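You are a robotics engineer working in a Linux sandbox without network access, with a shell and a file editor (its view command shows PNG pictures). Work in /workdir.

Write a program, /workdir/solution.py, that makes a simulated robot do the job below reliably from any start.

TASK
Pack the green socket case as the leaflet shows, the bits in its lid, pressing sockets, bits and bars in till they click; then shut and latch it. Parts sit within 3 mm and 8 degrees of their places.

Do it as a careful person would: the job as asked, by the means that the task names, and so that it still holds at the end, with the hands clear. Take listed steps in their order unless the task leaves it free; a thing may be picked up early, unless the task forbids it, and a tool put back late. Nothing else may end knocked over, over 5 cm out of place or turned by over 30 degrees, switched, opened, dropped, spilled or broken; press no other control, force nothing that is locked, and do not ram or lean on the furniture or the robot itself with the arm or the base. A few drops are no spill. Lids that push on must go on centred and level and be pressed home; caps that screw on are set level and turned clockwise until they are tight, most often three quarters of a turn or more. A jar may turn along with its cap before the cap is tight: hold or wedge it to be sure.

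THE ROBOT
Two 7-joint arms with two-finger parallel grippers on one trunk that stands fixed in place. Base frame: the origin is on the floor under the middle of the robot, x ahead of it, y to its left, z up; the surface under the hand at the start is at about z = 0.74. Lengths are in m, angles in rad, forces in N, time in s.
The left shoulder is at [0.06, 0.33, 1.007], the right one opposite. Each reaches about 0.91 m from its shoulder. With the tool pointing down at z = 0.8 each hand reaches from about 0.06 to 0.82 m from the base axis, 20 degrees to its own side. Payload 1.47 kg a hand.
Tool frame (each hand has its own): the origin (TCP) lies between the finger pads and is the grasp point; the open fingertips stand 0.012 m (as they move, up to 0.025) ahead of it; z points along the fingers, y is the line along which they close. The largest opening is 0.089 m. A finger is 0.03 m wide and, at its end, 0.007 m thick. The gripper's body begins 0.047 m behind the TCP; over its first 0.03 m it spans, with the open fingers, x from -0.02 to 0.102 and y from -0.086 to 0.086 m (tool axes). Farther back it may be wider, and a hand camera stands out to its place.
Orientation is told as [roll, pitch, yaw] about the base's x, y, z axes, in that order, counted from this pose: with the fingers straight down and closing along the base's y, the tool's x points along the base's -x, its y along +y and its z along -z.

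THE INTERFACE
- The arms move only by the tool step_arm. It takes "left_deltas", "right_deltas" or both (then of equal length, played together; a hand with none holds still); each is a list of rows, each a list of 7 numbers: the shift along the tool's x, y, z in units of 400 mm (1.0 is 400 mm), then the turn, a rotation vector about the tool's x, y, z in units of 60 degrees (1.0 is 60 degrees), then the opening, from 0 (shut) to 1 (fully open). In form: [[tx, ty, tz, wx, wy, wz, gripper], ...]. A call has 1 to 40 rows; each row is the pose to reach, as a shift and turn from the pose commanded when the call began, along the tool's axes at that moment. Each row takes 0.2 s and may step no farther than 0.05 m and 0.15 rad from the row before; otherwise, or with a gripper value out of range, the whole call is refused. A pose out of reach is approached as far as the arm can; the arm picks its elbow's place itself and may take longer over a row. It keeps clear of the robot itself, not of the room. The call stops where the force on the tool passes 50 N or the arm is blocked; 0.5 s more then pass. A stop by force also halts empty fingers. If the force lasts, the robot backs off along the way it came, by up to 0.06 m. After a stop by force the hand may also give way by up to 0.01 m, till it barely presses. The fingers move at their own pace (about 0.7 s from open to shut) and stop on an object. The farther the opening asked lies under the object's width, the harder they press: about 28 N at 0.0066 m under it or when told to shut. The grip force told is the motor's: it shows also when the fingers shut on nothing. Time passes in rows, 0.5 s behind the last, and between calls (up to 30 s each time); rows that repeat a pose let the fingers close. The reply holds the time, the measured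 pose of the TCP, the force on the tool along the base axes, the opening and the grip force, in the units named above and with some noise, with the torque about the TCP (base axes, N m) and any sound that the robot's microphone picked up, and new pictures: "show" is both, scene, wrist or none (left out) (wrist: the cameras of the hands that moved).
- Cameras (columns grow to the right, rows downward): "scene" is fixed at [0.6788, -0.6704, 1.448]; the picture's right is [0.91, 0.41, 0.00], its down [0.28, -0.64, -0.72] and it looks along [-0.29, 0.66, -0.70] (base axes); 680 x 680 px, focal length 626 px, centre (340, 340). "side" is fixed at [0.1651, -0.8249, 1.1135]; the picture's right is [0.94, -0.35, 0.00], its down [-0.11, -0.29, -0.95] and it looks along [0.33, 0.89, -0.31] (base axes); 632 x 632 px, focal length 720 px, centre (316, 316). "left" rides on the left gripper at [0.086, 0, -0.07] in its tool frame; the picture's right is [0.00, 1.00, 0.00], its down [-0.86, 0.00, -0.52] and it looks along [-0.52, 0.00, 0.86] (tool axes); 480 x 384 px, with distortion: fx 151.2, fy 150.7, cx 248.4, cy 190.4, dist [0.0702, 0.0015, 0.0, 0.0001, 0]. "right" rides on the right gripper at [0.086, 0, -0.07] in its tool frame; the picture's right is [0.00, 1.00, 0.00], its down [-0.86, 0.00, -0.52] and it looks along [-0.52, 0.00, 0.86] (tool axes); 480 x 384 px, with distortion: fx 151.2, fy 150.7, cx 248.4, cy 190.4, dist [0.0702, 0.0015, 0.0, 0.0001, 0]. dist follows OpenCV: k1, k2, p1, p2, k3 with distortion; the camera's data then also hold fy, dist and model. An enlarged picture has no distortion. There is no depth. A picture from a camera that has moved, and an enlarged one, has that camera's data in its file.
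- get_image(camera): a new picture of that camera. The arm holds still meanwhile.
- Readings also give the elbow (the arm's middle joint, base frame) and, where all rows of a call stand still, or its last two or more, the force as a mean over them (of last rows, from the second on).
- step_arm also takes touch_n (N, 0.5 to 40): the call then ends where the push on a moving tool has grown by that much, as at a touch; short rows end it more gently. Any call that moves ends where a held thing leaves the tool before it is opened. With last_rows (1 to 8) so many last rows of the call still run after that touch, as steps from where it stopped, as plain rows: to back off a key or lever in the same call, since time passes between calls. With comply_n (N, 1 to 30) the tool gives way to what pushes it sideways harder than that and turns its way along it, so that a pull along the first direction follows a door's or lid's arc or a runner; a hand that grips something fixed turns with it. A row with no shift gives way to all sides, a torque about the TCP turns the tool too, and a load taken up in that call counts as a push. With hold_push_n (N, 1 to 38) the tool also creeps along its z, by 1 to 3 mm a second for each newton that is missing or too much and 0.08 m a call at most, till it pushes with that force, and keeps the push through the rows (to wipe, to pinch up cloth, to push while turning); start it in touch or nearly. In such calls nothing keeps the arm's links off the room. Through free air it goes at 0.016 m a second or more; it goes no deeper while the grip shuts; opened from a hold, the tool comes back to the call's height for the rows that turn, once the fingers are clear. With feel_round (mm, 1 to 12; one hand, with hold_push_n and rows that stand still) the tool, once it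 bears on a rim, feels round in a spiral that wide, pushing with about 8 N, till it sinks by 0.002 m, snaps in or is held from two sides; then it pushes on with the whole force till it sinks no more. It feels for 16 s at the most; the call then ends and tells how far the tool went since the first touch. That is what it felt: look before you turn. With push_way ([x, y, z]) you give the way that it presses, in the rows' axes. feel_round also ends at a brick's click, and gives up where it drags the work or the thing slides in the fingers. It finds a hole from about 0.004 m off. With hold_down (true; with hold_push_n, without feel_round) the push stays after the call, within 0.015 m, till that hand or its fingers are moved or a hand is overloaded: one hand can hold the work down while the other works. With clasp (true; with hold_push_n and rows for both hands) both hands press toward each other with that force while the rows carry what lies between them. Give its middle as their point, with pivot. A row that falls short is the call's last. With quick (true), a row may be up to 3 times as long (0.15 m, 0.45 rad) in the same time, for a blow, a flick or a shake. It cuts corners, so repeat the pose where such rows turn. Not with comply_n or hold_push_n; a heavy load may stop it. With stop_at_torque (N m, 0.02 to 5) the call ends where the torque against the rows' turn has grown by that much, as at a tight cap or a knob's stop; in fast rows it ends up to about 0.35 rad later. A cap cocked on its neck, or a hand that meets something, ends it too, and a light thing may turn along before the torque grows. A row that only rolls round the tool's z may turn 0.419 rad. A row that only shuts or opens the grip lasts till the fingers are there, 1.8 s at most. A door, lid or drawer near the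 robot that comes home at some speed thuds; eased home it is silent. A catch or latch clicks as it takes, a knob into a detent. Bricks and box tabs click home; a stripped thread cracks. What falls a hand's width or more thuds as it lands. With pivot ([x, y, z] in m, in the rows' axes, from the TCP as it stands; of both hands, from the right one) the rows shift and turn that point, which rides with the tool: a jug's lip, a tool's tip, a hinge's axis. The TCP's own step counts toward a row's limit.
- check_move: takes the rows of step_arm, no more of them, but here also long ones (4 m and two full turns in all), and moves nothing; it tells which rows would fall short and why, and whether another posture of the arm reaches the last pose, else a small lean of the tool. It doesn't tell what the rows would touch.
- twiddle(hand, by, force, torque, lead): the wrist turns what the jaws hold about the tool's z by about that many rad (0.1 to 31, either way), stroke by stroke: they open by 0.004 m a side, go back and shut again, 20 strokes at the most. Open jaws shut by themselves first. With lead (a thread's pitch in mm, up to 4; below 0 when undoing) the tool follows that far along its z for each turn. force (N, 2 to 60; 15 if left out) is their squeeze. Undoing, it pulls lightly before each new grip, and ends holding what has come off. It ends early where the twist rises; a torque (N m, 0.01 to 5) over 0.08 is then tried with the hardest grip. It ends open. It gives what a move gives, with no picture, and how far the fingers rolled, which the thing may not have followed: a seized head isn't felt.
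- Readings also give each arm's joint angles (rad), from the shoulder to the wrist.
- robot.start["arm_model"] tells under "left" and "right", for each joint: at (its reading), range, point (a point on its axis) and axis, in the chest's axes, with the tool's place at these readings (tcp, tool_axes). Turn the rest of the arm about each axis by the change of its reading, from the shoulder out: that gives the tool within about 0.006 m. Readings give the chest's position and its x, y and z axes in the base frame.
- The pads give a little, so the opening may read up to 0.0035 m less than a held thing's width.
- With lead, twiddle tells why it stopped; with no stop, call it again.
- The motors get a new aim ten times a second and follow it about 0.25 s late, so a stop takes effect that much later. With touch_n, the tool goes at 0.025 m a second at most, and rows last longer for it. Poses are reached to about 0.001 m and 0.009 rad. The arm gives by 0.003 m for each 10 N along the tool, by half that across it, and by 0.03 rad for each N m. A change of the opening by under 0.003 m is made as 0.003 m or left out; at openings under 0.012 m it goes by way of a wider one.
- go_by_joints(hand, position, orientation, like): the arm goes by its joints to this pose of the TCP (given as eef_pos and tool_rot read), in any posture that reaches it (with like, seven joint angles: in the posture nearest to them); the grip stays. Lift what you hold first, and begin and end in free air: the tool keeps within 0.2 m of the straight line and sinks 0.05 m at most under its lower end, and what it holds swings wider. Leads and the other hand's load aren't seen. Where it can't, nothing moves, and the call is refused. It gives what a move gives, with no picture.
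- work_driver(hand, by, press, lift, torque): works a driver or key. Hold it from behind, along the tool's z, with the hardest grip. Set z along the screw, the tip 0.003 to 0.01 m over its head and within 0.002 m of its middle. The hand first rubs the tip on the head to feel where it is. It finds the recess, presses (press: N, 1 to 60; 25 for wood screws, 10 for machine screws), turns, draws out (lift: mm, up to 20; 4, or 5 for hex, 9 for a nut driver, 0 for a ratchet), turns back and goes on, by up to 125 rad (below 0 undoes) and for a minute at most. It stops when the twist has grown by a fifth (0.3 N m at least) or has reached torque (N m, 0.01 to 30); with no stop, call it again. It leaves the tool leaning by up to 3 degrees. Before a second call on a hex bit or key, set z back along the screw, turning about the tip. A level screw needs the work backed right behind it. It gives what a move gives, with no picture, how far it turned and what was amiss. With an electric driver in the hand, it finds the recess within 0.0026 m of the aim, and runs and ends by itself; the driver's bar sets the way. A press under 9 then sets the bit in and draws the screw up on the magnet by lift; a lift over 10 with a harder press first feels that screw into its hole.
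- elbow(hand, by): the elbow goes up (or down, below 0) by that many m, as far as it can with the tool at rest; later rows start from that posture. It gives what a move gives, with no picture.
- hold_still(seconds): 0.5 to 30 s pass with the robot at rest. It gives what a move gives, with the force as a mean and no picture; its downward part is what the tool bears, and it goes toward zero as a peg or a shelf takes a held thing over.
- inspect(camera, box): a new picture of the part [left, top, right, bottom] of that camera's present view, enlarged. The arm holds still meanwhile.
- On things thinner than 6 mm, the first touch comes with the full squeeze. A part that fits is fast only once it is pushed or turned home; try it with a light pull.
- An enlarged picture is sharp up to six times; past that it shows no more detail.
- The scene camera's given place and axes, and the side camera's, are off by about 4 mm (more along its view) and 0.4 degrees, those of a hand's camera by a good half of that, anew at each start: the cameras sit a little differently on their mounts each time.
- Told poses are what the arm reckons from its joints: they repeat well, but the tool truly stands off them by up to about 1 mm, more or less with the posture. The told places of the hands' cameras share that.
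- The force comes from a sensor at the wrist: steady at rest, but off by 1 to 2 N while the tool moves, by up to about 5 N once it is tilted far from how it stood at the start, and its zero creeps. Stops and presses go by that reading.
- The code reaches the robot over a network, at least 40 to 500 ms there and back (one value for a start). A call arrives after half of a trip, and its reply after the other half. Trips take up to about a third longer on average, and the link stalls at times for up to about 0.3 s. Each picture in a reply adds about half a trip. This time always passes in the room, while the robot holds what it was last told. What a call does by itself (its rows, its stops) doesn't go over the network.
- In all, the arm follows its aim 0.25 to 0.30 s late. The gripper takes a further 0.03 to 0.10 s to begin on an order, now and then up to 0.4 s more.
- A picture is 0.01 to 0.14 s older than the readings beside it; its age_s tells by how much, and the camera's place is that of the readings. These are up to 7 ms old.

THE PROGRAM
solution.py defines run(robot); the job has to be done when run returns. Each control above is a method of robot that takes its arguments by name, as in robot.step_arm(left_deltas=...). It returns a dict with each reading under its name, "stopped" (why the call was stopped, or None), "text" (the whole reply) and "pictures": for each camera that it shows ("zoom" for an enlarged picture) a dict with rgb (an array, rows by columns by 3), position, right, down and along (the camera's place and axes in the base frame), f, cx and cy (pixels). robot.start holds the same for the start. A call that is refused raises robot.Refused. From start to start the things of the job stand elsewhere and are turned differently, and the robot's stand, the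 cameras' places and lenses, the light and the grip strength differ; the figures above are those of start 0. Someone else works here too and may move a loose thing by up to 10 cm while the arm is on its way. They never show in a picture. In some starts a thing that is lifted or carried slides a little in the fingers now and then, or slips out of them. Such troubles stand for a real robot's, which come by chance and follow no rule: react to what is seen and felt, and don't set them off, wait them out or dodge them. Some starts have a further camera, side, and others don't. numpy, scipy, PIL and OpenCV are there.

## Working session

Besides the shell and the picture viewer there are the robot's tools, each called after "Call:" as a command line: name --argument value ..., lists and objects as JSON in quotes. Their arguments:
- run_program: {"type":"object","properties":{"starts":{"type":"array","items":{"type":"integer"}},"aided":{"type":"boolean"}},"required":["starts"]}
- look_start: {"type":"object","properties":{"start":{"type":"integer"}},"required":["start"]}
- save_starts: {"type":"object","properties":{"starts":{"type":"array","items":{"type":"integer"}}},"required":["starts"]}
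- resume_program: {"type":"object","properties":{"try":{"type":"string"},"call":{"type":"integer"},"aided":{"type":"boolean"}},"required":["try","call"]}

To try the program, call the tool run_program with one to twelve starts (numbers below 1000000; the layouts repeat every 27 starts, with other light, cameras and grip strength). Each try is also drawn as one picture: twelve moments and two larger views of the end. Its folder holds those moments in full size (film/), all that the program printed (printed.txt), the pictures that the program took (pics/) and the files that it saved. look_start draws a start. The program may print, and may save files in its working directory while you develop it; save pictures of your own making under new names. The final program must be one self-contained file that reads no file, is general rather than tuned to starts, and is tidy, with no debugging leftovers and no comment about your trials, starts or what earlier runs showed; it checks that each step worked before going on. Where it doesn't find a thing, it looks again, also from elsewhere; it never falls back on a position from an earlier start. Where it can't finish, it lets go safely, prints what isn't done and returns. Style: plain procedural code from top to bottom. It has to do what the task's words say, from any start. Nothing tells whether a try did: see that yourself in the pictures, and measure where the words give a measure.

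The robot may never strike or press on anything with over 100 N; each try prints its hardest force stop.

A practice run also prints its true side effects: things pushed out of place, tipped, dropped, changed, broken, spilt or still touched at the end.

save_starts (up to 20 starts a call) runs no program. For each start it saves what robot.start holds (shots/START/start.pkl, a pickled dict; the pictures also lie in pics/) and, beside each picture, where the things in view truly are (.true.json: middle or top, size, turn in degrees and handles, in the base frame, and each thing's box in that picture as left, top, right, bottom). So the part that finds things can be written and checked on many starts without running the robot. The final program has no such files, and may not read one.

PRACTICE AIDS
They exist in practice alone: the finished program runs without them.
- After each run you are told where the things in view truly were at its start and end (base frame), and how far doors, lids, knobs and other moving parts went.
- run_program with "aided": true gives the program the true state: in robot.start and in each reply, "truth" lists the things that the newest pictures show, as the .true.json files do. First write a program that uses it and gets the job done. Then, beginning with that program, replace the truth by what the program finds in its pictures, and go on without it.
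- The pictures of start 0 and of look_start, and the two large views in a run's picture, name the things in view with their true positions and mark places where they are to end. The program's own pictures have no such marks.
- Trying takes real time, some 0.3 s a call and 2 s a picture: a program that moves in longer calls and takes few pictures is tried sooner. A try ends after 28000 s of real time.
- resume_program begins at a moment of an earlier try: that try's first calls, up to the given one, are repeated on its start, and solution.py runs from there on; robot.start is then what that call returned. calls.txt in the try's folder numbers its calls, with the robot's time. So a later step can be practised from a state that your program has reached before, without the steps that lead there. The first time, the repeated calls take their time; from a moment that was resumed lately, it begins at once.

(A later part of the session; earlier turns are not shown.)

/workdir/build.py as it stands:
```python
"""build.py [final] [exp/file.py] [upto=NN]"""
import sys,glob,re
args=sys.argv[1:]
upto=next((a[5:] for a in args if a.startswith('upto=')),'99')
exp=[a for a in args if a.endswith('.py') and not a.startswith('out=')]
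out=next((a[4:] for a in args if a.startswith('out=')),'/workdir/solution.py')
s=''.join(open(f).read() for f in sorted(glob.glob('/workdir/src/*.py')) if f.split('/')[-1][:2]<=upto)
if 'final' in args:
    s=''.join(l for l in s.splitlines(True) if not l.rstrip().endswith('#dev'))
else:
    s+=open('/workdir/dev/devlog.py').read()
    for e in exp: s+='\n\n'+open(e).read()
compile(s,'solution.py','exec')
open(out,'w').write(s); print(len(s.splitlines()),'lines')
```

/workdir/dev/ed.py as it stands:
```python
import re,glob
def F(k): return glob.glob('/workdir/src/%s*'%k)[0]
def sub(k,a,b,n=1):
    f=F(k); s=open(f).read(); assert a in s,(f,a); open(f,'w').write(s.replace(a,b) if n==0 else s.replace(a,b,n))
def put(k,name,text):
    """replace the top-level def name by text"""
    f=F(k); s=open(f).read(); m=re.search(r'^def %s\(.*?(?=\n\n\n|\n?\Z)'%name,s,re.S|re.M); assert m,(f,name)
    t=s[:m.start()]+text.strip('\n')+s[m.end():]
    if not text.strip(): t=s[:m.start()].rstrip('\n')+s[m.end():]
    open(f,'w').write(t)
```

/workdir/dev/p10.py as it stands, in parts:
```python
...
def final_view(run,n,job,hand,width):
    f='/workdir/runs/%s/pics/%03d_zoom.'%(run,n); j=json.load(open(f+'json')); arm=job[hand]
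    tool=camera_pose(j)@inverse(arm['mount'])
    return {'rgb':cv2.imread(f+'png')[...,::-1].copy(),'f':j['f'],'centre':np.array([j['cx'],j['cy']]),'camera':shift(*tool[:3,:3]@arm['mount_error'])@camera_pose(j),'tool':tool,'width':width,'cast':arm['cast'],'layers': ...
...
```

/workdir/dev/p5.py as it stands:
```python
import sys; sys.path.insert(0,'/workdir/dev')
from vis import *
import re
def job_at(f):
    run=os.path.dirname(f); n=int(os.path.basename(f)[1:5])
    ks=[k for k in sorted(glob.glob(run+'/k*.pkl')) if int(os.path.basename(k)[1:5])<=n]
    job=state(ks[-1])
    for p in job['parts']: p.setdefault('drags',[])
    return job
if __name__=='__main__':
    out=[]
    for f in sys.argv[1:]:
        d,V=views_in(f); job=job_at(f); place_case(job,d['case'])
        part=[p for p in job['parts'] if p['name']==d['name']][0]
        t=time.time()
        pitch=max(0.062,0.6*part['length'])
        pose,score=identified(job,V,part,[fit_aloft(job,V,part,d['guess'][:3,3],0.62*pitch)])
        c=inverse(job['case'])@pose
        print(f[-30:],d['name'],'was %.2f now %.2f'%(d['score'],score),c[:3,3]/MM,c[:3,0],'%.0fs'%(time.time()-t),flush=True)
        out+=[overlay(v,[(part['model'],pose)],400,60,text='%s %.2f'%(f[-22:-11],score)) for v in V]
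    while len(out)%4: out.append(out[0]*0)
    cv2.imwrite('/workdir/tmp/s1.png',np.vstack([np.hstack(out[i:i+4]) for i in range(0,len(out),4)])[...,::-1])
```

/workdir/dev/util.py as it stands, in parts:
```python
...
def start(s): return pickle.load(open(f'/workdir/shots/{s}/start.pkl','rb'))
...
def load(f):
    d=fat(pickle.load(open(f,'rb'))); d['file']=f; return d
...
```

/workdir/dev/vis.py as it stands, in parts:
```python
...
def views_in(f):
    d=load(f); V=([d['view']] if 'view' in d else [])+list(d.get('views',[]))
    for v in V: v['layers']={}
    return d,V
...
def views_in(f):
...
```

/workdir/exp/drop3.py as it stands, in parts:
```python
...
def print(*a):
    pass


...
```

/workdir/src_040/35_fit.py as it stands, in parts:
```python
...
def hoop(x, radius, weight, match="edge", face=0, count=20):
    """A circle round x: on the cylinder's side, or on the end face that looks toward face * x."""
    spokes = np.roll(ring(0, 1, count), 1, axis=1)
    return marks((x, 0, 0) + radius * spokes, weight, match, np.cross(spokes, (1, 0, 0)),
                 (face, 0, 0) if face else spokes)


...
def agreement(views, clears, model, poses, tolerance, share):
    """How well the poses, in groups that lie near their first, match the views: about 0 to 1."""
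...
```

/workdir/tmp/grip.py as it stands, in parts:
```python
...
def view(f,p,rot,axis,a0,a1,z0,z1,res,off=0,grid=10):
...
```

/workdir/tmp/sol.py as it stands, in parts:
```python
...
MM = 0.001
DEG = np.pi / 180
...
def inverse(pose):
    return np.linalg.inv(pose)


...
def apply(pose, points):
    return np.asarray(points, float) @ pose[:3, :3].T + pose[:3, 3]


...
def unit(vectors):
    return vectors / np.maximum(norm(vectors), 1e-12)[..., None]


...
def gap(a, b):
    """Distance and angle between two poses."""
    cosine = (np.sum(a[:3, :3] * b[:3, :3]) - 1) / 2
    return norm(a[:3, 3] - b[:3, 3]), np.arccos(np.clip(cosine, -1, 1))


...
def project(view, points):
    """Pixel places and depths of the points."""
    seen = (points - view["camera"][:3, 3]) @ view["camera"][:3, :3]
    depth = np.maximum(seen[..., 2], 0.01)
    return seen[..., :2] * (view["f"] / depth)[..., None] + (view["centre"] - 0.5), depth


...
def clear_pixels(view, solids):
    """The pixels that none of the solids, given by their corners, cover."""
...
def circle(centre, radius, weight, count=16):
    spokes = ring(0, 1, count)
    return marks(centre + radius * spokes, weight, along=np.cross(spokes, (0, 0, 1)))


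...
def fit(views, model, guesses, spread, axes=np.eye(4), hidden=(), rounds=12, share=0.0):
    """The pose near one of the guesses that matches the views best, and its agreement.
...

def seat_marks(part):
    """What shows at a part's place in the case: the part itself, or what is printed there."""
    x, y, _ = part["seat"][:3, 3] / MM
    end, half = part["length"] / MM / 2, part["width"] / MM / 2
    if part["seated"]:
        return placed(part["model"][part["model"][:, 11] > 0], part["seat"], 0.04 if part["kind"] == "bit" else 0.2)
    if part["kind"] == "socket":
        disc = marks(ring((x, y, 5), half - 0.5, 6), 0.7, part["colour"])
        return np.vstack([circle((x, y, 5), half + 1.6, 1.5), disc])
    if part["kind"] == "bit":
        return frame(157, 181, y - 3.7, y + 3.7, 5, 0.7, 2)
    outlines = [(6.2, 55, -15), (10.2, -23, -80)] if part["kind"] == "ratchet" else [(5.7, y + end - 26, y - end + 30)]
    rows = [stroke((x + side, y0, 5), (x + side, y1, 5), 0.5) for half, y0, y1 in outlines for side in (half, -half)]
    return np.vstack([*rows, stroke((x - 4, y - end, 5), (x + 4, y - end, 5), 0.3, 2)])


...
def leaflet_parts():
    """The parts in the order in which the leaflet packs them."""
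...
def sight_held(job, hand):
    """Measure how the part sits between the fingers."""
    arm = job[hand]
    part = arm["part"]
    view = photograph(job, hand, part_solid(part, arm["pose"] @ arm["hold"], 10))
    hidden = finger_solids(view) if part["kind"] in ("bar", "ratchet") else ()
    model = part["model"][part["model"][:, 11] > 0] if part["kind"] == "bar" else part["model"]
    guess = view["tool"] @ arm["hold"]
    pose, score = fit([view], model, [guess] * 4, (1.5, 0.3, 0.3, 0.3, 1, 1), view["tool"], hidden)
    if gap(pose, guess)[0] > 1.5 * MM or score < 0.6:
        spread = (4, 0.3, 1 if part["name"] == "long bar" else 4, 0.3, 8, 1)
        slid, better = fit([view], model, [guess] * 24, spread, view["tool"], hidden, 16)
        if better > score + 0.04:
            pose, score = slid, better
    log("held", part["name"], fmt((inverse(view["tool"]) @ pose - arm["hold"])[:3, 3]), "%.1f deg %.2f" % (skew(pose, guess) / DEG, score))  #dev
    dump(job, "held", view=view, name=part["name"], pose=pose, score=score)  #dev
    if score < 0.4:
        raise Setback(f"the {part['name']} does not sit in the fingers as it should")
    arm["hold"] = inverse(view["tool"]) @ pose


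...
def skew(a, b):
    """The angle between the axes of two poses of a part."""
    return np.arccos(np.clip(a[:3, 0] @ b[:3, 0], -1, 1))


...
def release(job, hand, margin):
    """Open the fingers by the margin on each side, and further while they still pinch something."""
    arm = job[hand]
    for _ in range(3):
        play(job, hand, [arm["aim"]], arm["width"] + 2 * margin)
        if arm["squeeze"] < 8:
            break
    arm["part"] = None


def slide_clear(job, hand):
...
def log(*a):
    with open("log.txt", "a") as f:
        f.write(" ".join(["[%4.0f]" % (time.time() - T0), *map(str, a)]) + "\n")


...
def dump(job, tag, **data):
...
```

View /workdir/tmp/s1.png

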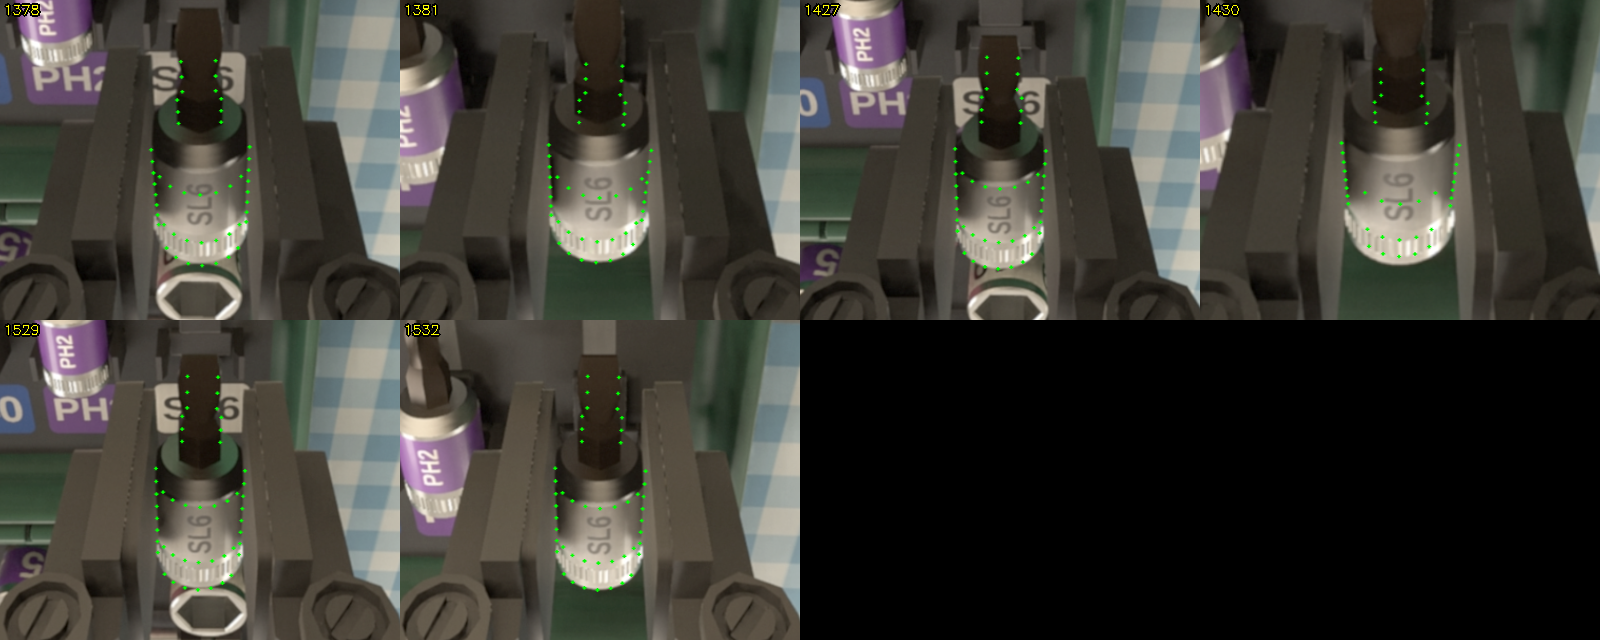

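```bash
cd /workdir && sed -n 1,54p src/35_fit.py; cat > dev/p11.py <<'E'
import sys; sys.path.insert(0,'/workdir/dev')
from p5 import *
D=[]
for f in sorted(glob.glob('/workdir/runs/0[34][134]_start*/d*held.pkl')):
    d=pickle.load(open(f,'rb'))
    if 'bit' not in d['name']: continue
    h=inverse(d['view']['tool'])@d['pose']; eye=apply(inverse(d['pose']),d['view']['camera'][:3,3])
    D.append((f,d['name'],d['score'],unit(eye)[0],h))
pickle.dump(D,open('/workdir/tmp/heldbits.pkl','wb'))
S=[x for x in D if x[3]>0.5 and x[1]!='white bit' and x[2]>0.6][::3]
print(len(D),len(S))
xs=np.arange(-2,7,.5); rs=np.arange(5.5,9.1,.5); T=np.zeros((len(xs),len(rs)))
for f,*_ in S[:50]:
    d,V=views_in(f); cl=[clear_pixels(V[0],())]
    for i,x in enumerate(xs):
        for j,r in enumerate(rs): T[i,j]+=agreement(V[:1],cl,hoop(x,r,1,face=1),d['pose'][None,None],.25*MM,0)[0,0]
print('    ',rs)
for x,t in zip(xs,T/len(S[:50])): print('%4.1f'%x,t)
E
timeout 500 python3 dev/p11.py
```

```text
# ---------------------------------------------------------------- fitting models to pictures
# A model is a table of marks. Each has a place, the direction of its edge, the direction from which it can be
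# seen, a radius by which it lies out on a round body's outline, the layer that it is to match, and a weight.

def marks(points, weight, match="edge", along=(1, 0, 0), facing=(0, 0, 0), radius=0.0):
    table = np.zeros((len(points), 12))
    table[:, :3], table[:, 3:6], table[:, 6:9] = np.asarray(points) * MM, unit(np.asarray(along, float)), facing
    table[:, 9:] = radius * MM, LAYERS.index(match), weight / len(points)
    return table


def stroke(start, end, weight, count=6, facing=(0, 0, 0)):
    return marks(np.linspace(start, end, 2 * count + 1)[1::2], weight, "edge", np.subtract(end, start), facing)


def circle(centre, radius, weight, count=16):
    spokes = ring(0, 1, count)
    return marks(centre + radius * spokes, weight, along=np.cross(spokes, (0, 0, 1)))


def frame(x0, x1, y0, y1, z, weight, count=3):
    corners = [(x0, y0, z), (x1, y0, z), (x1, y1, z), (x0, y1, z)]
    return np.vstack([stroke(corners[i - 1], corners[i], weight / 4, count) for i in range(4)])


def patch(xs, ys, z, weight, match):
    return marks(list(itertools.product(xs, ys, [z])), weight, match)


def flanks(x0, x1, radius, weight, match="edge", count=8):
    """Both outlines of a cylinder that lies along x."""
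    axis = np.linspace((x0, 0, 0), (x1, 0, 0), count)
    return np.vstack([marks(axis, weight / 2, match, radius=side * radius) for side in (1, -1)])


def hoop(x, radius, weight, match="edge", face=0, count=20):
    """A circle round x: on the cylinder's side, or on the end face that looks toward face * x."""
    spokes = np.roll(ring(0, 1, count), 1, axis=1)
    return marks((x, 0, 0) + radius * spokes, weight, match, np.cross(spokes, (1, 0, 0)),
                 (face, 0, 0) if face else spokes)


def placed(model, pose, scale=1.0):
    """The model moved to the pose, with its weights scaled."""
    directions = model[:, 3:9].reshape(-1, 2, 3) @ pose[:3, :3].T
    return np.hstack([apply(pose, model[:, :3]), directions.reshape(-1, 6), model[:, 9:] * (1, 1, scale)])


def pixel_index(view, pixels):
    rows, columns = view["rgb"].shape[:2]
    whole = (pixels + 0.5).astype(int)
    return np.clip(whole[..., 1], 0, rows - 1) * columns + np.clip(whole[..., 0], 0, columns - 1)
374 66
     [5.5 6.  6.5 7.  7.5 8.  8.5 9. ]
-2.0 [0.14 0.17 0.2  0.23 0.32 0.35 0.33 0.24]
-1.5 [0.11 0.12 0.16 0.21 0.25 0.41 0.44 0.28]
-1.0 [0.09 0.09 0.12 0.17 0.23 0.35 0.54 0.37]
-0.5 [0.09 0.08 0.1  0.13 0.21 0.34 0.51 0.49]
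 0.0 [0.09 0.08 0.09 0.11 0.17 0.32 0.47 0.48]
 0.5 [0.12 0.1  0.1  0.12 0.16 0.28 0.45 0.44]
 1.0 [0.17 0.15 0.15 0.15 0.17 0.28 0.41 0.4 ]
 1.5 [0.24 0.23 0.21 0.19 0.2  0.3  0.39 0.35]
 2.0 [0.28 0.29 0.27 0.25 0.23 0.34 0.38 0.28]
 2.5 [0.27 0.34 0.34 0.31 0.29 0.37 0.32 0.24]
 3.0 [0.19 0.31 0.42 0.44 0.35 0.35 0.28 0.22]
 3.5 [0.13 0.22 0.43 0.57 0.39 0.32 0.27 0.23]
 4.0 [0.13 0.18 0.37 0.59 0.45 0.33 0.27 0.24]
 4.5 [0.18 0.21 0.33 0.47 0.48 0.39 0.29 0.25]
 5.0 [0.27 0.27 0.3  0.36 0.44 0.43 0.35 0.27]
 5.5 [0.34 0.32 0.28 0.31 0.39 0.42 0.39 0.31]
 6.0 [0.32 0.34 0.31 0.31 0.34 0.38 0.38 0.36]
 6.5 [0.25 0.3  0.33 0.33 0.33 0.34 0.33 0.37]
```

```bash
cd /workdir && cat > dev/p12.py <<'E'
import sys; sys.path.insert(0,'/workdir/dev')
from p10 import *
D=pickle.load(open('/workdir/tmp/heldbits.pkl','rb'))
P={p['name']:p for p in leaflet_parts()}
C=[]
for f,n,s,e,h in D:
    if n=='white bit' or (n=='purple bit' and len(C)%3==0): C.append((n+(' tip' if e>0.3 else ' butt' if e<-.3 else ' side'),views_in(f)[1][0],h))
f=sorted(glob.glob('/workdir/runs/041_start315/d*held.pkl'))[-1]; d,V=views_in(f); job=job_at(f); hold=inverse(V[0]['tool'])@d['pose']
C+=[('white bit 315',final_view('040_start315',n,job,'right',V[0]['width']),hold) for n in (1378,1381,1427,1430,1529,1532)]
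ex={'old':[],'sh2':[hoop(3.8,7,2,face=1)],'sh4':[hoop(3.8,7,4,face=1)],'sh3+':[hoop(3.8,7,3,face=1),hoop(-25,7.9,1.5,face=-1)]}
for k in list(ex)[int(sys.argv[1])::2]:
    R={}
    for n,v,h in C:
        m=np.vstack([P[' '.join(n.split()[:2])]['model'],*ex[k]]); g=v['tool']@h
        p,s=fit([v],m,[g]*4,(1.5,.3,.3,.3,1,1),v['tool']); p2,s2=fit([v],m,[g]*24,(4,.3,4,.3,8,1),v['tool'],(),16)
        R.setdefault(n,[]).append((s,s2-s,gap(p,g)[0]/MM,gap(p2,g)[0]/MM,skew(p2,g)/DEG)); v['layers']={}
    for n,r in sorted(R.items()): print(k,n,len(r),'mean',np.mean(r,0),'max',np.max(r,0)[1:],'min %.2f'%np.min(r,0)[0])
E
(timeout 550 python3 dev/p12.py 0 > tmp/o0.txt & sleep 3; timeout 550 python3 dev/p12.py 1 > tmp/o1.txt; wait); cat tmp/o0.txt tmp/o1.txt | sort -k2,4 -s
```

```text
old purple bit butt 5 mean [0.65 0.01 0.11 1.44 1.5 ] max [0.02 0.37 2.84 3.5 ] min 0.62
sh4 purple bit butt 5 mean [0.64 0.01 0.11 1.44 1.5 ] max [0.02 0.37 2.84 3.5 ] min 0.62
sh2 purple bit butt 5 mean [0.65 0.01 0.11 1.44 1.5 ] max [0.02 0.37 2.84 3.5 ] min 0.62
sh3+ purple bit butt 5 mean [0.65 0.02 0.12 1.61 1.81] max [0.03 0.26 2.68 3.11] min 0.62
old purple bit tip 15 mean [0.68 0.01 0.12 1.44 0.5 ] max [0.03 0.79 6.02 1.34] min 0.63
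sh4 purple bit tip 15 mean [0.68 0.   0.12 0.68 0.53] max [0.01 0.52 3.1  1.22] min 0.62
sh2 purple bit tip 15 mean [0.68 0.01 0.09 0.92 0.66] max [0.03 0.27 3.4  2.02] min 0.62
sh3+ purple bit tip 15 mean [0.68 0.   0.11 0.7  0.5 ] max [0.02 0.27 3.29 1.04] min 0.62
old white bit 315 6 mean [0.62 0.04 1.82 2.8  7.92] max [ 0.11  3.74  4.92 20.99] min 0.53
sh4 white bit 315 6 mean [0.6  0.02 1.42 1.62 1.79] max [0.06 2.55 3.1  3.14] min 0.50
sh2 white bit 315 6 mean [0.59 0.03 1.45 1.68 7.44] max [ 0.09  2.66  3.63 35.41] min 0.48
sh3+ white bit 315 6 mean [0.59 0.03 1.41 1.5  1.82] max [0.08 2.58 2.45 3.4 ] min 0.48
old white bit butt 45 mean [0.64 0.01 0.04 0.75 1.2 ] max [0.06 0.33 3.52 9.51] min 0.58
sh4 white bit butt 45 mean [0.64 0.01 0.04 0.78 1.17] max [0.06 0.33 3.65 9.51] min 0.57
sh2 white bit butt 45 mean [0.64 0.01 0.04 0.79 1.19] max [0.06 0.33 3.65 9.51] min 0.57
sh3+ white bit butt 45 mean [0.63 0.01 0.13 1.68 1.45] max [0.06 0.75 6.12 8.72] min 0.56
old white bit side 1 mean [0.74 0.   0.   0.02 0.01] max [0.   0.   0.02 0.01] min 0.74
sh4 white bit side 1 mean [0.73 0.   0.   0.02 0.01] max [0.   0.   0.02 0.01] min 0.73
sh2 white bit side 1 mean [0.73 0.   0.   0.02 0.01] max [0.   0.   0.02 0.01] min 0.73
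sh3+ white bit side 1 mean [0.73 0.   0.   0.02 0.01] max [0.   0.   0.02 0.01] min 0.73
old white bit tip 24 mean [0.68 0.01 0.06 1.74 3.2 ] max [ 0.04  0.33  6.13 21.75] min 0.61
sh4 white bit tip 24 mean [0.68 0.01 0.25 1.35 1.09] max [0.02 0.84 3.31 6.1 ] min 0.60
sh2 white bit tip 24 mean [0.68 0.01 0.13 1.08 1.04] max [0.04 0.39 2.98 6.46] min 0.61
sh3+ white bit tip 24 mean [0.67 0.01 0.19 1.23 1.07] max [0.03 0.99 2.86 6.05] min 0.60
```

```bash
cd /workdir && python3 - <<'E'
import sys; sys.path.insert(0,'dev')
from ed import *
sub('40','''def seat_marks(''','''def model_in_hand(part):
    """The part between the fingers, from so near that a bit's shoulder shows, and before any background."""
    model = part["model"]
    if part["kind"] == "bit":
        return np.vstack([model, hoop(3.8, 7, 4, face=1)])
    return model[model[:, 11] > 0] if part["kind"] == "bar" else model


def seat_marks(''')
sub('55','''    model = part["model"][part["model"][:, 11] > 0] if part["kind"] == "bar" else part["model"]
    guess = view["tool"] @ arm["hold"]
''','''    model, guess = model_in_hand(part), view["tool"] @ arm["hold"]
''')
sub('55','''        if better > score + 0.04:''','''        if better > score + 0.04 + 0.1 * skew(slid, guess):''')
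E
cat src/20_arm.py; for s in 314 341; do grep -h -e "draw" -e "move long bar" -e "sight long" runs/041_start$s/log.txt | cut -c1-140; done; grep -H "met something" runs/0{30,32,33,34,41}_start*/printed.txt | cut -c1-150
```

```text
# ---------------------------------------------------------------- the arms

FULL_OPENING = 0.089
FELL_SHORT = "the arm fell short"


def tip_reach(opening):
    """How far the fingertips stand ahead of the TCP; they swing on links 55 mm long."""
    return np.sqrt(0.055 ** 2 - (opening / 2 - 0.009) ** 2) - 0.030


def listen(job, reply):
    sounds = " ".join(row for row in reply["text"].split("\n") if row.startswith("heard"))
    job["clicked"] |= "snap" in sounds or "click" in sounds


def note_readings(job, reply):
    for hand in HANDS:
        arm = job[hand]
        pose = shift(*reply[hand + "_eef_pos"])
        pose[:3, :3] = Rotation.from_euler("xyz", reply[hand + "_tool_rot"]).as_matrix()
        arm["pose"] = pose @ DOWN
        arm["joints"] = np.array(reply[hand + "_joint angles"], float)
        arm["force"] = np.array(reply[hand + "_ft_force"], float)
        arm["width"] = float(reply[hand + "_gripper_width"])
        arm["squeeze"] = float(reply[hand + "_grasp_force"])


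def forward(arm, joints):
    """Tool poses, joint places and joint axes for a batch of joint angles."""
    model = arm["model"]
    rotation = np.tile(arm["chest"][:3, :3], (len(joints), 1, 1))
    offset = np.tile(arm["chest"][:3, 3], (len(joints), 1))
    places, axes = [], []
    for point, axis, angle in zip(model["point"], unit(model["axis"]), (joints - model["at"]).T):
        places.append(rotation @ point + offset)
        axes.append(rotation @ axis)
        rotation = rotation @ Rotation.from_rotvec(angle[:, None] * axis).as_matrix()
        offset = places[-1] - rotation @ point
    poses = np.tile(np.eye(4), (len(joints), 1, 1))
    poses[:, :3, :3] = rotation @ model["tool_axes"].T
    poses[:, :3, 3] = rotation @ model["tcp"] + offset
    return poses, np.stack(places, 1), np.stack(axes, 1)


def solve_joints(arm, joints, goals, rounds):
    """Least-motion inverse kinematics: the joints, what is left of the error, and the joint places."""
    for _ in range(rounds + 1):
        poses, places, axes = forward(arm, joints)
        error = np.hstack([goals[:, :3, 3] - poses[:, :3, 3],
                           0.3 * rotation_vector(goals[:, :3, :3] @ poses[:, :3, :3].transpose(0, 2, 1))])
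        if norm(error).max() < 0.5 * MM:
            break
        columns = np.concatenate([np.cross(axes, poses[:, None, :3, 3] - places), 0.3 * axes], 2)
        square = columns.transpose(0, 2, 1) @ columns + 1e-4 * np.eye(6)
        step = (columns @ np.linalg.solve(square, error[..., None]))[..., 0]
        joints = joints + step / np.maximum(np.abs(step).max(1, keepdims=True) / 0.4, 1)
    return joints, norm(error), places


def shoulder(arm):
    return apply(arm["chest"], arm["model"]["point"][0])


def easy_postures(arm, goals):
    """The elbow-up joints for each goal, reached from a posture that faces it."""
    outward = goals[:, :3, 3] - 0.25 * goals[:, :3, 2] - shoulder(arm)
    bearing = heading(outward.T)
    upright = goals @ DOWN
    yaw = np.arctan2(upright[:, 1, 0] - upright[:, 0, 1], upright[:, 0, 0] + upright[:, 1, 1])
    sense = np.sign(arm["model"]["axis"][0][2])
    seeds = np.tile([0.0, 0.2, 0.0, 1.9, 0.0, 1.04, 0.0], (len(goals), 1))
    seeds[:, 0] = sense * bearing
    seeds[:, 6] = sense * wrap(bearing - yaw + np.pi)
    joints, error, places = solve_joints(arm, seeds, goals, 14)
    joints[:, 6] = wrap(joints[:, 6])
    return joints, error, places


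def slack(arm, joints, error):
    """How far postures are from the joints' ends and from a stretched elbow, in rad; below 0 if out of reach."""
    low, high = arm["model"]["range"].T
    room = np.minimum(joints - low, high - joints)
    room[:, 3] = np.minimum(joints[:, 3] - 0.45, 2 * (high[3] - joints[:, 3]) + 0.05)
    return np.where(error < 2 * MM, room.min(1), -1.0)


def arm_line(arm, tools):
    """Points along the arm, from the shoulder to the fingers, with the tool at each of these poses."""
    places = np.concatenate([easy_postures(arm, tools)[2], tools[:, None, :3, 3]], axis=1)
    return np.linspace(places[:, :-1], places[:, 1:], 8).reshape(-1, 3)


def row_to(arm, pose):
    change = inverse(arm["aim"]) @ pose
    return [*map(float, change[:3, 3] / 0.4), *map(float, rotation_vector(change) / (60 * DEG)),
            arm["opening"] / FULL_OPENING]


def play(job, hand, poses, opening=None, **options):
    """Send the tool through the poses, a row each. Returns why it stopped, or None."""
    arm = job[hand]
    if opening is not None:
        arm["opening"] = float(np.clip(opening, 0, FULL_OPENING))
    for first in range(0, len(poses), 40):
        rows = [row_to(arm, pose) for pose in poses[first:first + 40]]
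        reply = job["robot"].step_arm(**{hand + "_deltas": rows}, **options)
        note_readings(job, reply)
        listen(job, reply)
        arm["aim"] = poses[first + len(rows) - 1]
        distance, angle = gap(arm["aim"], arm["pose"])
        log_move(job, hand, reply, len(rows), options)  #dev
        fell_short = distance - 1.2 * MM * norm(arm["force"]) > 6 * MM or angle > 0.1
        if reply["stopped"] or fell_short:
            arm["aim"] = arm["pose"] if angle > 0.02 else moved_to(arm["aim"], arm["pose"][:3, 3])
        if arm["part"] and arm["width"] < 0.003:
            arm["part"]["last at"], arm["part"] = arm["pose"][:3, 3], None
            raise Setback("it has slipped out of the fingers")
        if reply["stopped"] or fell_short:
            return reply["stopped"] or FELL_SHORT
    return None


def give(arm, direction):
    """Where to aim, per metre of over-travel, so that the springy arm pushes purely along the direction."""
    poses, places, axes = forward(arm, arm["joints"][None])
    columns = np.cross(axes[0], apply(poses[0], [0, 0, 0.025]) - places[0])
    way = columns.T @ columns @ direction
    return 0.3 * direction + 0.7 * way / (way @ direction)
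[ 553] --- draw 0.011
[ 566] --- move long bar left (0 1) cost 2.1 room 2.5 open 17/12 seat
[ 571] sight long bar (-1.3 -0.4 0.0) 0.7 deg 0.63
[ 505] --- draw 0.011
[ 517] --- move long bar left (0 21) cost 5.4 room 2.5 open 17/12 (520.0 160.0 747.2)
[ 522] sight long bar (-0.2 -0.3 0.0) 0.7 deg 0.60
[ 533] --- move long bar left (0 1) cost 0.3 room 6.0 open 24/12 seat
[ 535] sight long bar (-0.6 0.3 0.0) 0.3 deg 0.68
runs/030_start224/printed.txt:Setback with the 12 mm socket: the fingers met something over the 12 mm socket
runs/034_start288/printed.txt:Setback with the yellow bit: the fingers met something over the yellow bit
runs/034_start288/printed.txt:Setback with the yellow bit: the fingers met something over the yellow bit
runs/034_start288/printed.txt:Setback with the yellow bit: the fingers met something over the yellow bit
runs/034_start288/printed.txt:Setback with the yellow bit: the fingers met something over the yellow bit
runs/034_start288/printed.txt:Setback with the yellow bit: the fingers met something over the yellow bit
runs/034_start288/printed.txt:Setback with the yellow bit: the fingers met something over the yellow bit
runs/034_start288/printed.txt:Setback with the yellow bit: the fingers met something over the yellow bit
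runs/034_start288/printed.txt:Setback with the yellow bit: the fingers met something over the yellow bit
runs/034_start288/printed.txt:Setback with the yellow bit: the fingers met something over the yellow bit
runs/034_start288/printed.txt:Setback with the yellow bit: the fingers met something over the yellow bit
runs/034_start288/printed.txt:Setback with the yellow bit: the fingers met something over the yellow bit
runs/034_start288/printed.txt:Setback with the yellow bit: the fingers met something over the yellow bit
runs/034_start288/printed.txt:Setback with the yellow bit: the fingers met something over the yellow bit
runs/034_start288/printed.txt:Setback with the yellow bit: the fingers met something over the yellow bit
runs/034_start288/printed.txt:Setback with the yellow bit: the fingers met something over the yellow bit
runs/034_start288/printed.txt:Setback with the yellow bit: the fingers met something over the yellow bit
runs/034_start288/printed.txt:Setback with the yellow bit: the fingers met something over the yellow bit
runs/034_start288/printed.txt:Setback with the yellow bit: the fingers met something over the yellow bit
runs/034_start288/printed.txt:Setback with the yellow bit: the fingers met something over the yellow bit
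runs/034_start288/printed.txt:Setback with the yellow bit: the fingers met something over the yellow bit
```

```bash
cd /workdir && python3 - <<'E'
import cv2,numpy as np
cv2.imwrite('tmp/s2.png',np.hstack([cv2.imread('runs/040_start314/pics/%d_zoom.png'%n) for n in (561,613,666)]))
E
```

```text
(no output)
```

View /workdir/tmp/s2.png

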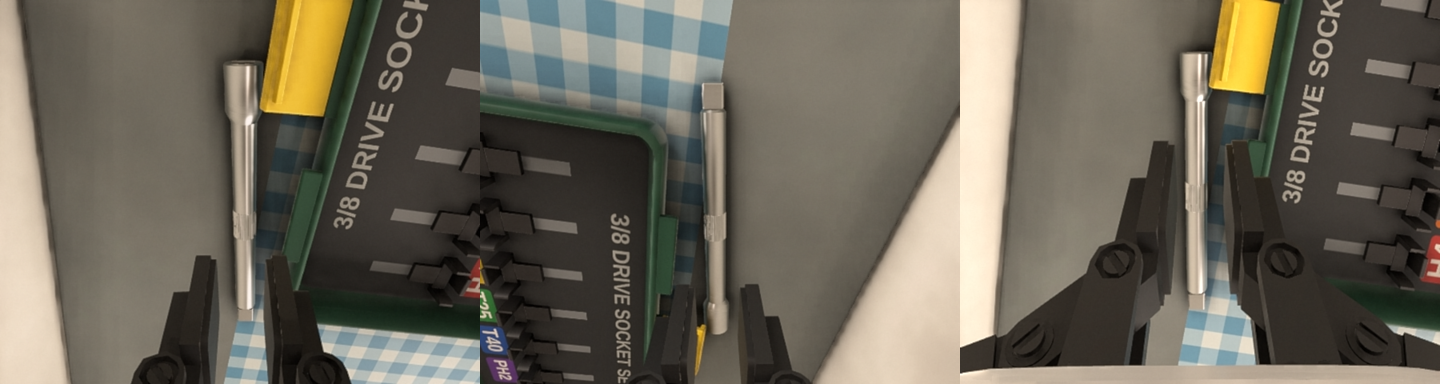

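```bash
cd /workdir && python3 - <<'E'
import glob,re,collections
D=collections.defaultdict(list)
for f in sorted(glob.glob('runs/0[34][01234]_start*/log.txt')):
    if '031_' in f: continue
    s=int(re.search(r'start(\d+)',f)[1]); t=open(f).read()
    D[s%27].append('+'.join('%.0f%s'%(1000*float(a),b[0]) for a,b in re.findall(r'--- draw (\S+)\n.*?--- (?:move )?(\S+)',t,re.S)) or '0')
print({k:' '.join(v) for k,v in sorted(D.items())})
E
```

```text
{0: '0', 1: '0', 2: '0 0', 3: '331 111', 4: '0', 5: '11s 0', 6: '0 0', 7: '22l+22s 22r+11o', 8: '0', 9: '44d 44l', 12: '0 0', 13: '0 0 0', 14: '0 0', 15: '0 0 0', 16: '0', 17: '11l 11l 11l 11l', 18: '33l 22r+11o+11d 22r 11r+11r+22l 11r+11r+11l', 19: '0', 20: '0', 21: '0 0', 22: '0', 24: '0 0', 25: '0'}
```

```bash
cd /workdir && cat > dev/p13.py <<'E'
import sys; sys.path.insert(0,'/workdir/dev')
from p10 import *
out=[]
for r in ('041_start314','041_start341'):
  for f in sorted(glob.glob('/workdir/runs/%s/d*sight.pkl'%r)):
    d,V=views_in(f)
    if d['name']!='long bar': continue
    v=V[0]; im=cv2.resize(v['rgb'],None,fx=2,fy=2)
    for x,z,c in [(231,27,(0,255,0)),(239,27,(255,0,0)),(263,27,(0,0,255))]:
        for p in project(v,apply(d['case'],np.array([(x,y,z) for y in range(-95,96,5)])*MM))[0]: cv2.circle(im,tuple(int(2*a+1) for a in p),1,c,-1)
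    out.append(im); print((inverse(d['case'])@d['pose'])[:3,[0,3]]); break
cv2.imwrite('/workdir/tmp/s1.png',np.hstack(out)[...,::-1])
E
timeout 200 python3 dev/p13.py; sed -n 571,578p runs/041_start314/log.txt | cut -c1-130; sed -n 50,100p runs/040_start314/calls.txt | head -0; sed -n 548,566p runs/040_start314/calls.txt | tr '\n' ';'
```

```text
[[-0.16  0.26]
 [ 0.99  0.08]
 [-0.02  0.01]]
[[-0.16  0.26]
 [ 0.99  0.08]
 [-0.02  0.01]]
[ 568]    #511 t679 r n0 (299.4 -499.9 1030.8) (-132 0 0) err (-0.6 0.1 0.8) F (0.6 -0.8 -1.0) w 80.0/80.0 g0 q (-0.64 -0.65 0.01 
[ 568]    #512 t680 r n1 (299.9 -499.7 1030.9) (-132 0 -0) err (-0.1 0.3 0.9) F (1.1 -0.5 -0.8) w 80.0/80.0 g0 q (-0.64 -0.64 0.02
[ 569]    #513 t683 l n0 (692.1 37.9 864.5) (100 0 1) err (0.4 -0.6 -0.5) F (0.2 -0.4 0.6) w 0.0/0.0 g23 q (0.41 0.94 0.04 0.93 -0
[ 570]    #514 t684 l n2 (691.2 38.4 835.1) (100 0 1) err (-0.5 -0.1 0.1) F (0.5 -0.4 1.1) w 16.8/17.0 g0 q (0.41 0.95 0.04 0.99 -
[ 571] sight long bar (-1.3 -0.4 0.0) 0.7 deg 0.63
[ 572]    #516 t686 l n3 (690.7 37.4 798.9) (100 0 1) err (0.2 -0.7 0.6) F (0.7 -0.3 1.5) w 16.8/17.0 g0 q (0.41 0.99 0.04 1.03 -0
[ 572]    #517 t687 l n1 (690.5 38.1 798.5) (100 0 1) err (0.0 -0.0 0.2) F (0.5 -0.3 0.8) w 16.8/17.0 g0 q (0.41 0.99 0.04 1.04 -0
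[ 575]    #518 t690 l n11 (690.5 38.3 767.9) (100 -0 1) err (0.0 0.2 -0.4) F (0.5 -0.2 1.0) w 16.8/17.0 g0 q (0.40 1.03 0.04 1.05 
548 721.4 s go_by_joints;549 723.2 s step_arm;550 723.4 s inspect;551 723.7 s inspect;552 724.0 s inspect;553 724.4 s inspect;554 724.7 s inspect;555 725.0 s inspect;556 725.3 s inspect;557 732.8 s step_arm;558 733.0 s inspect;559 733.3 s inspect;560 746.3 s go_by_joints;561 747.3 s step_arm;562 752.3 s go_by_joints;563 753.5 s step_arm;564 753.7 s inspect;565 755.7 s step_arm;566 758.0 s step_arm;
```

View /workdir/tmp/s1.png

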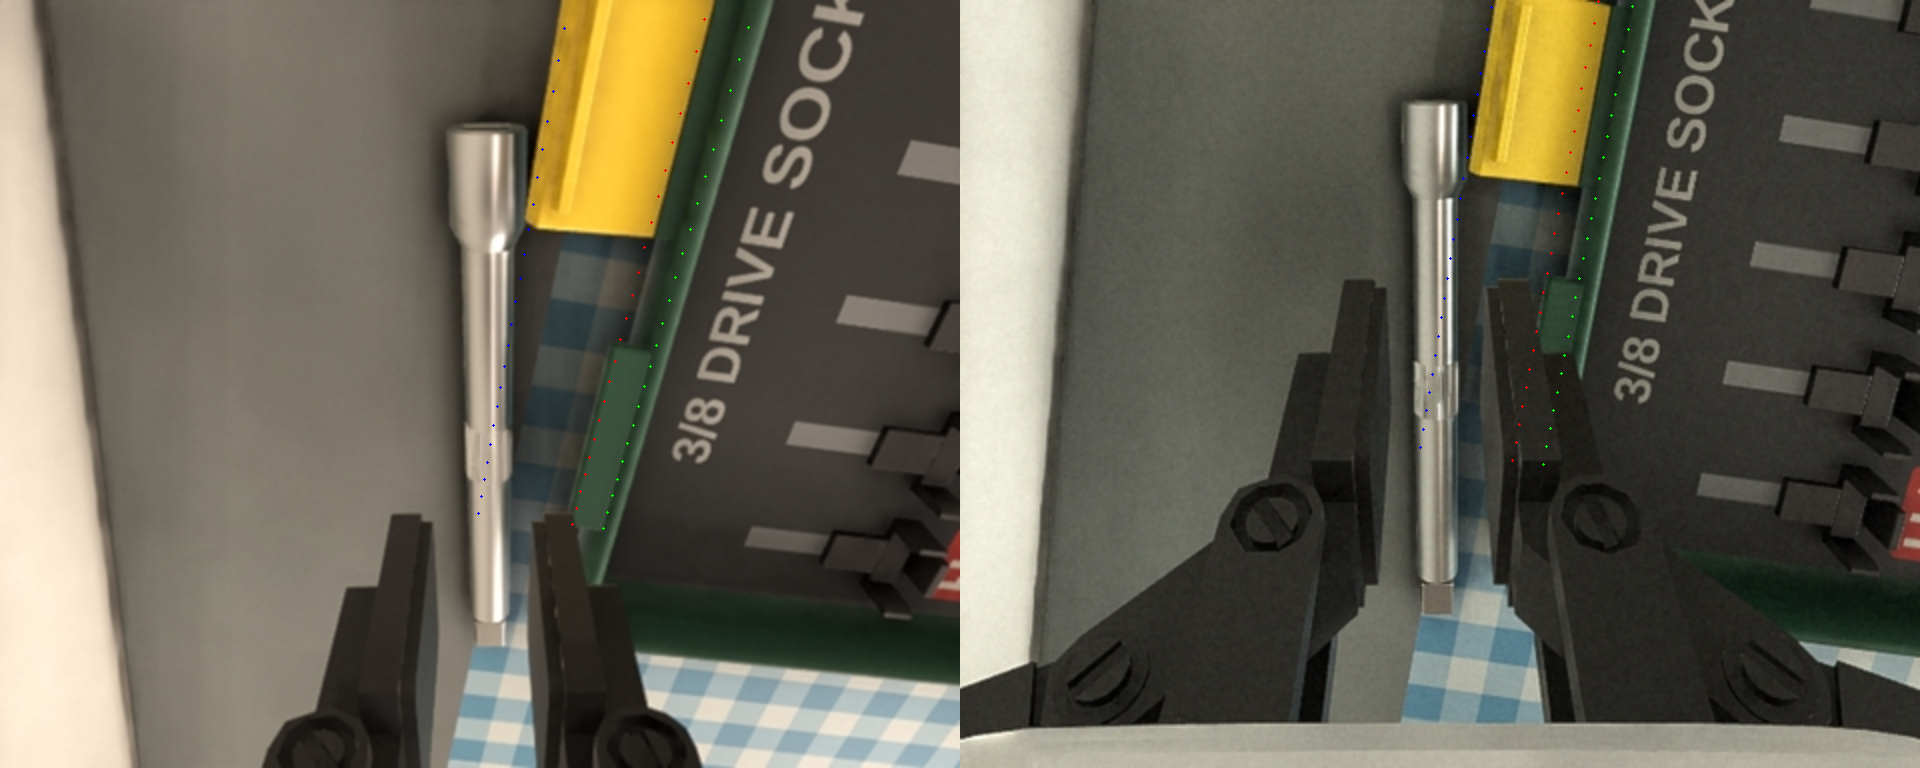

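```bash
cd /workdir && python3 - <<'E'
import sys; sys.path.insert(0,'dev')
from ed import *
sub('70','''            break
    arm["part"] = None
''','''            break
    arm["part"]["last at"], arm["part"] = arm["pose"][:3, 3], None
''')
E
grep -n "release(" src/*.py | cut -c1-120; python3 build.py && python3 dev/check.py | tail -3
```

```text
src/70_handling.py:15:def release(job, hand, margin):
src/70_handling.py:84:        release(job, hand, 0.002)
src/70_handling.py:211:    release(job, hand, (way["opening"] - way["width"]) / 2)
src/70_handling.py:263:                release(job, hand, 0.005)
src/75_seating.py:98:            return release(job, hand, 0.003 if part["kind"] == "bar" else 0.002)
2546 lines
checked
```

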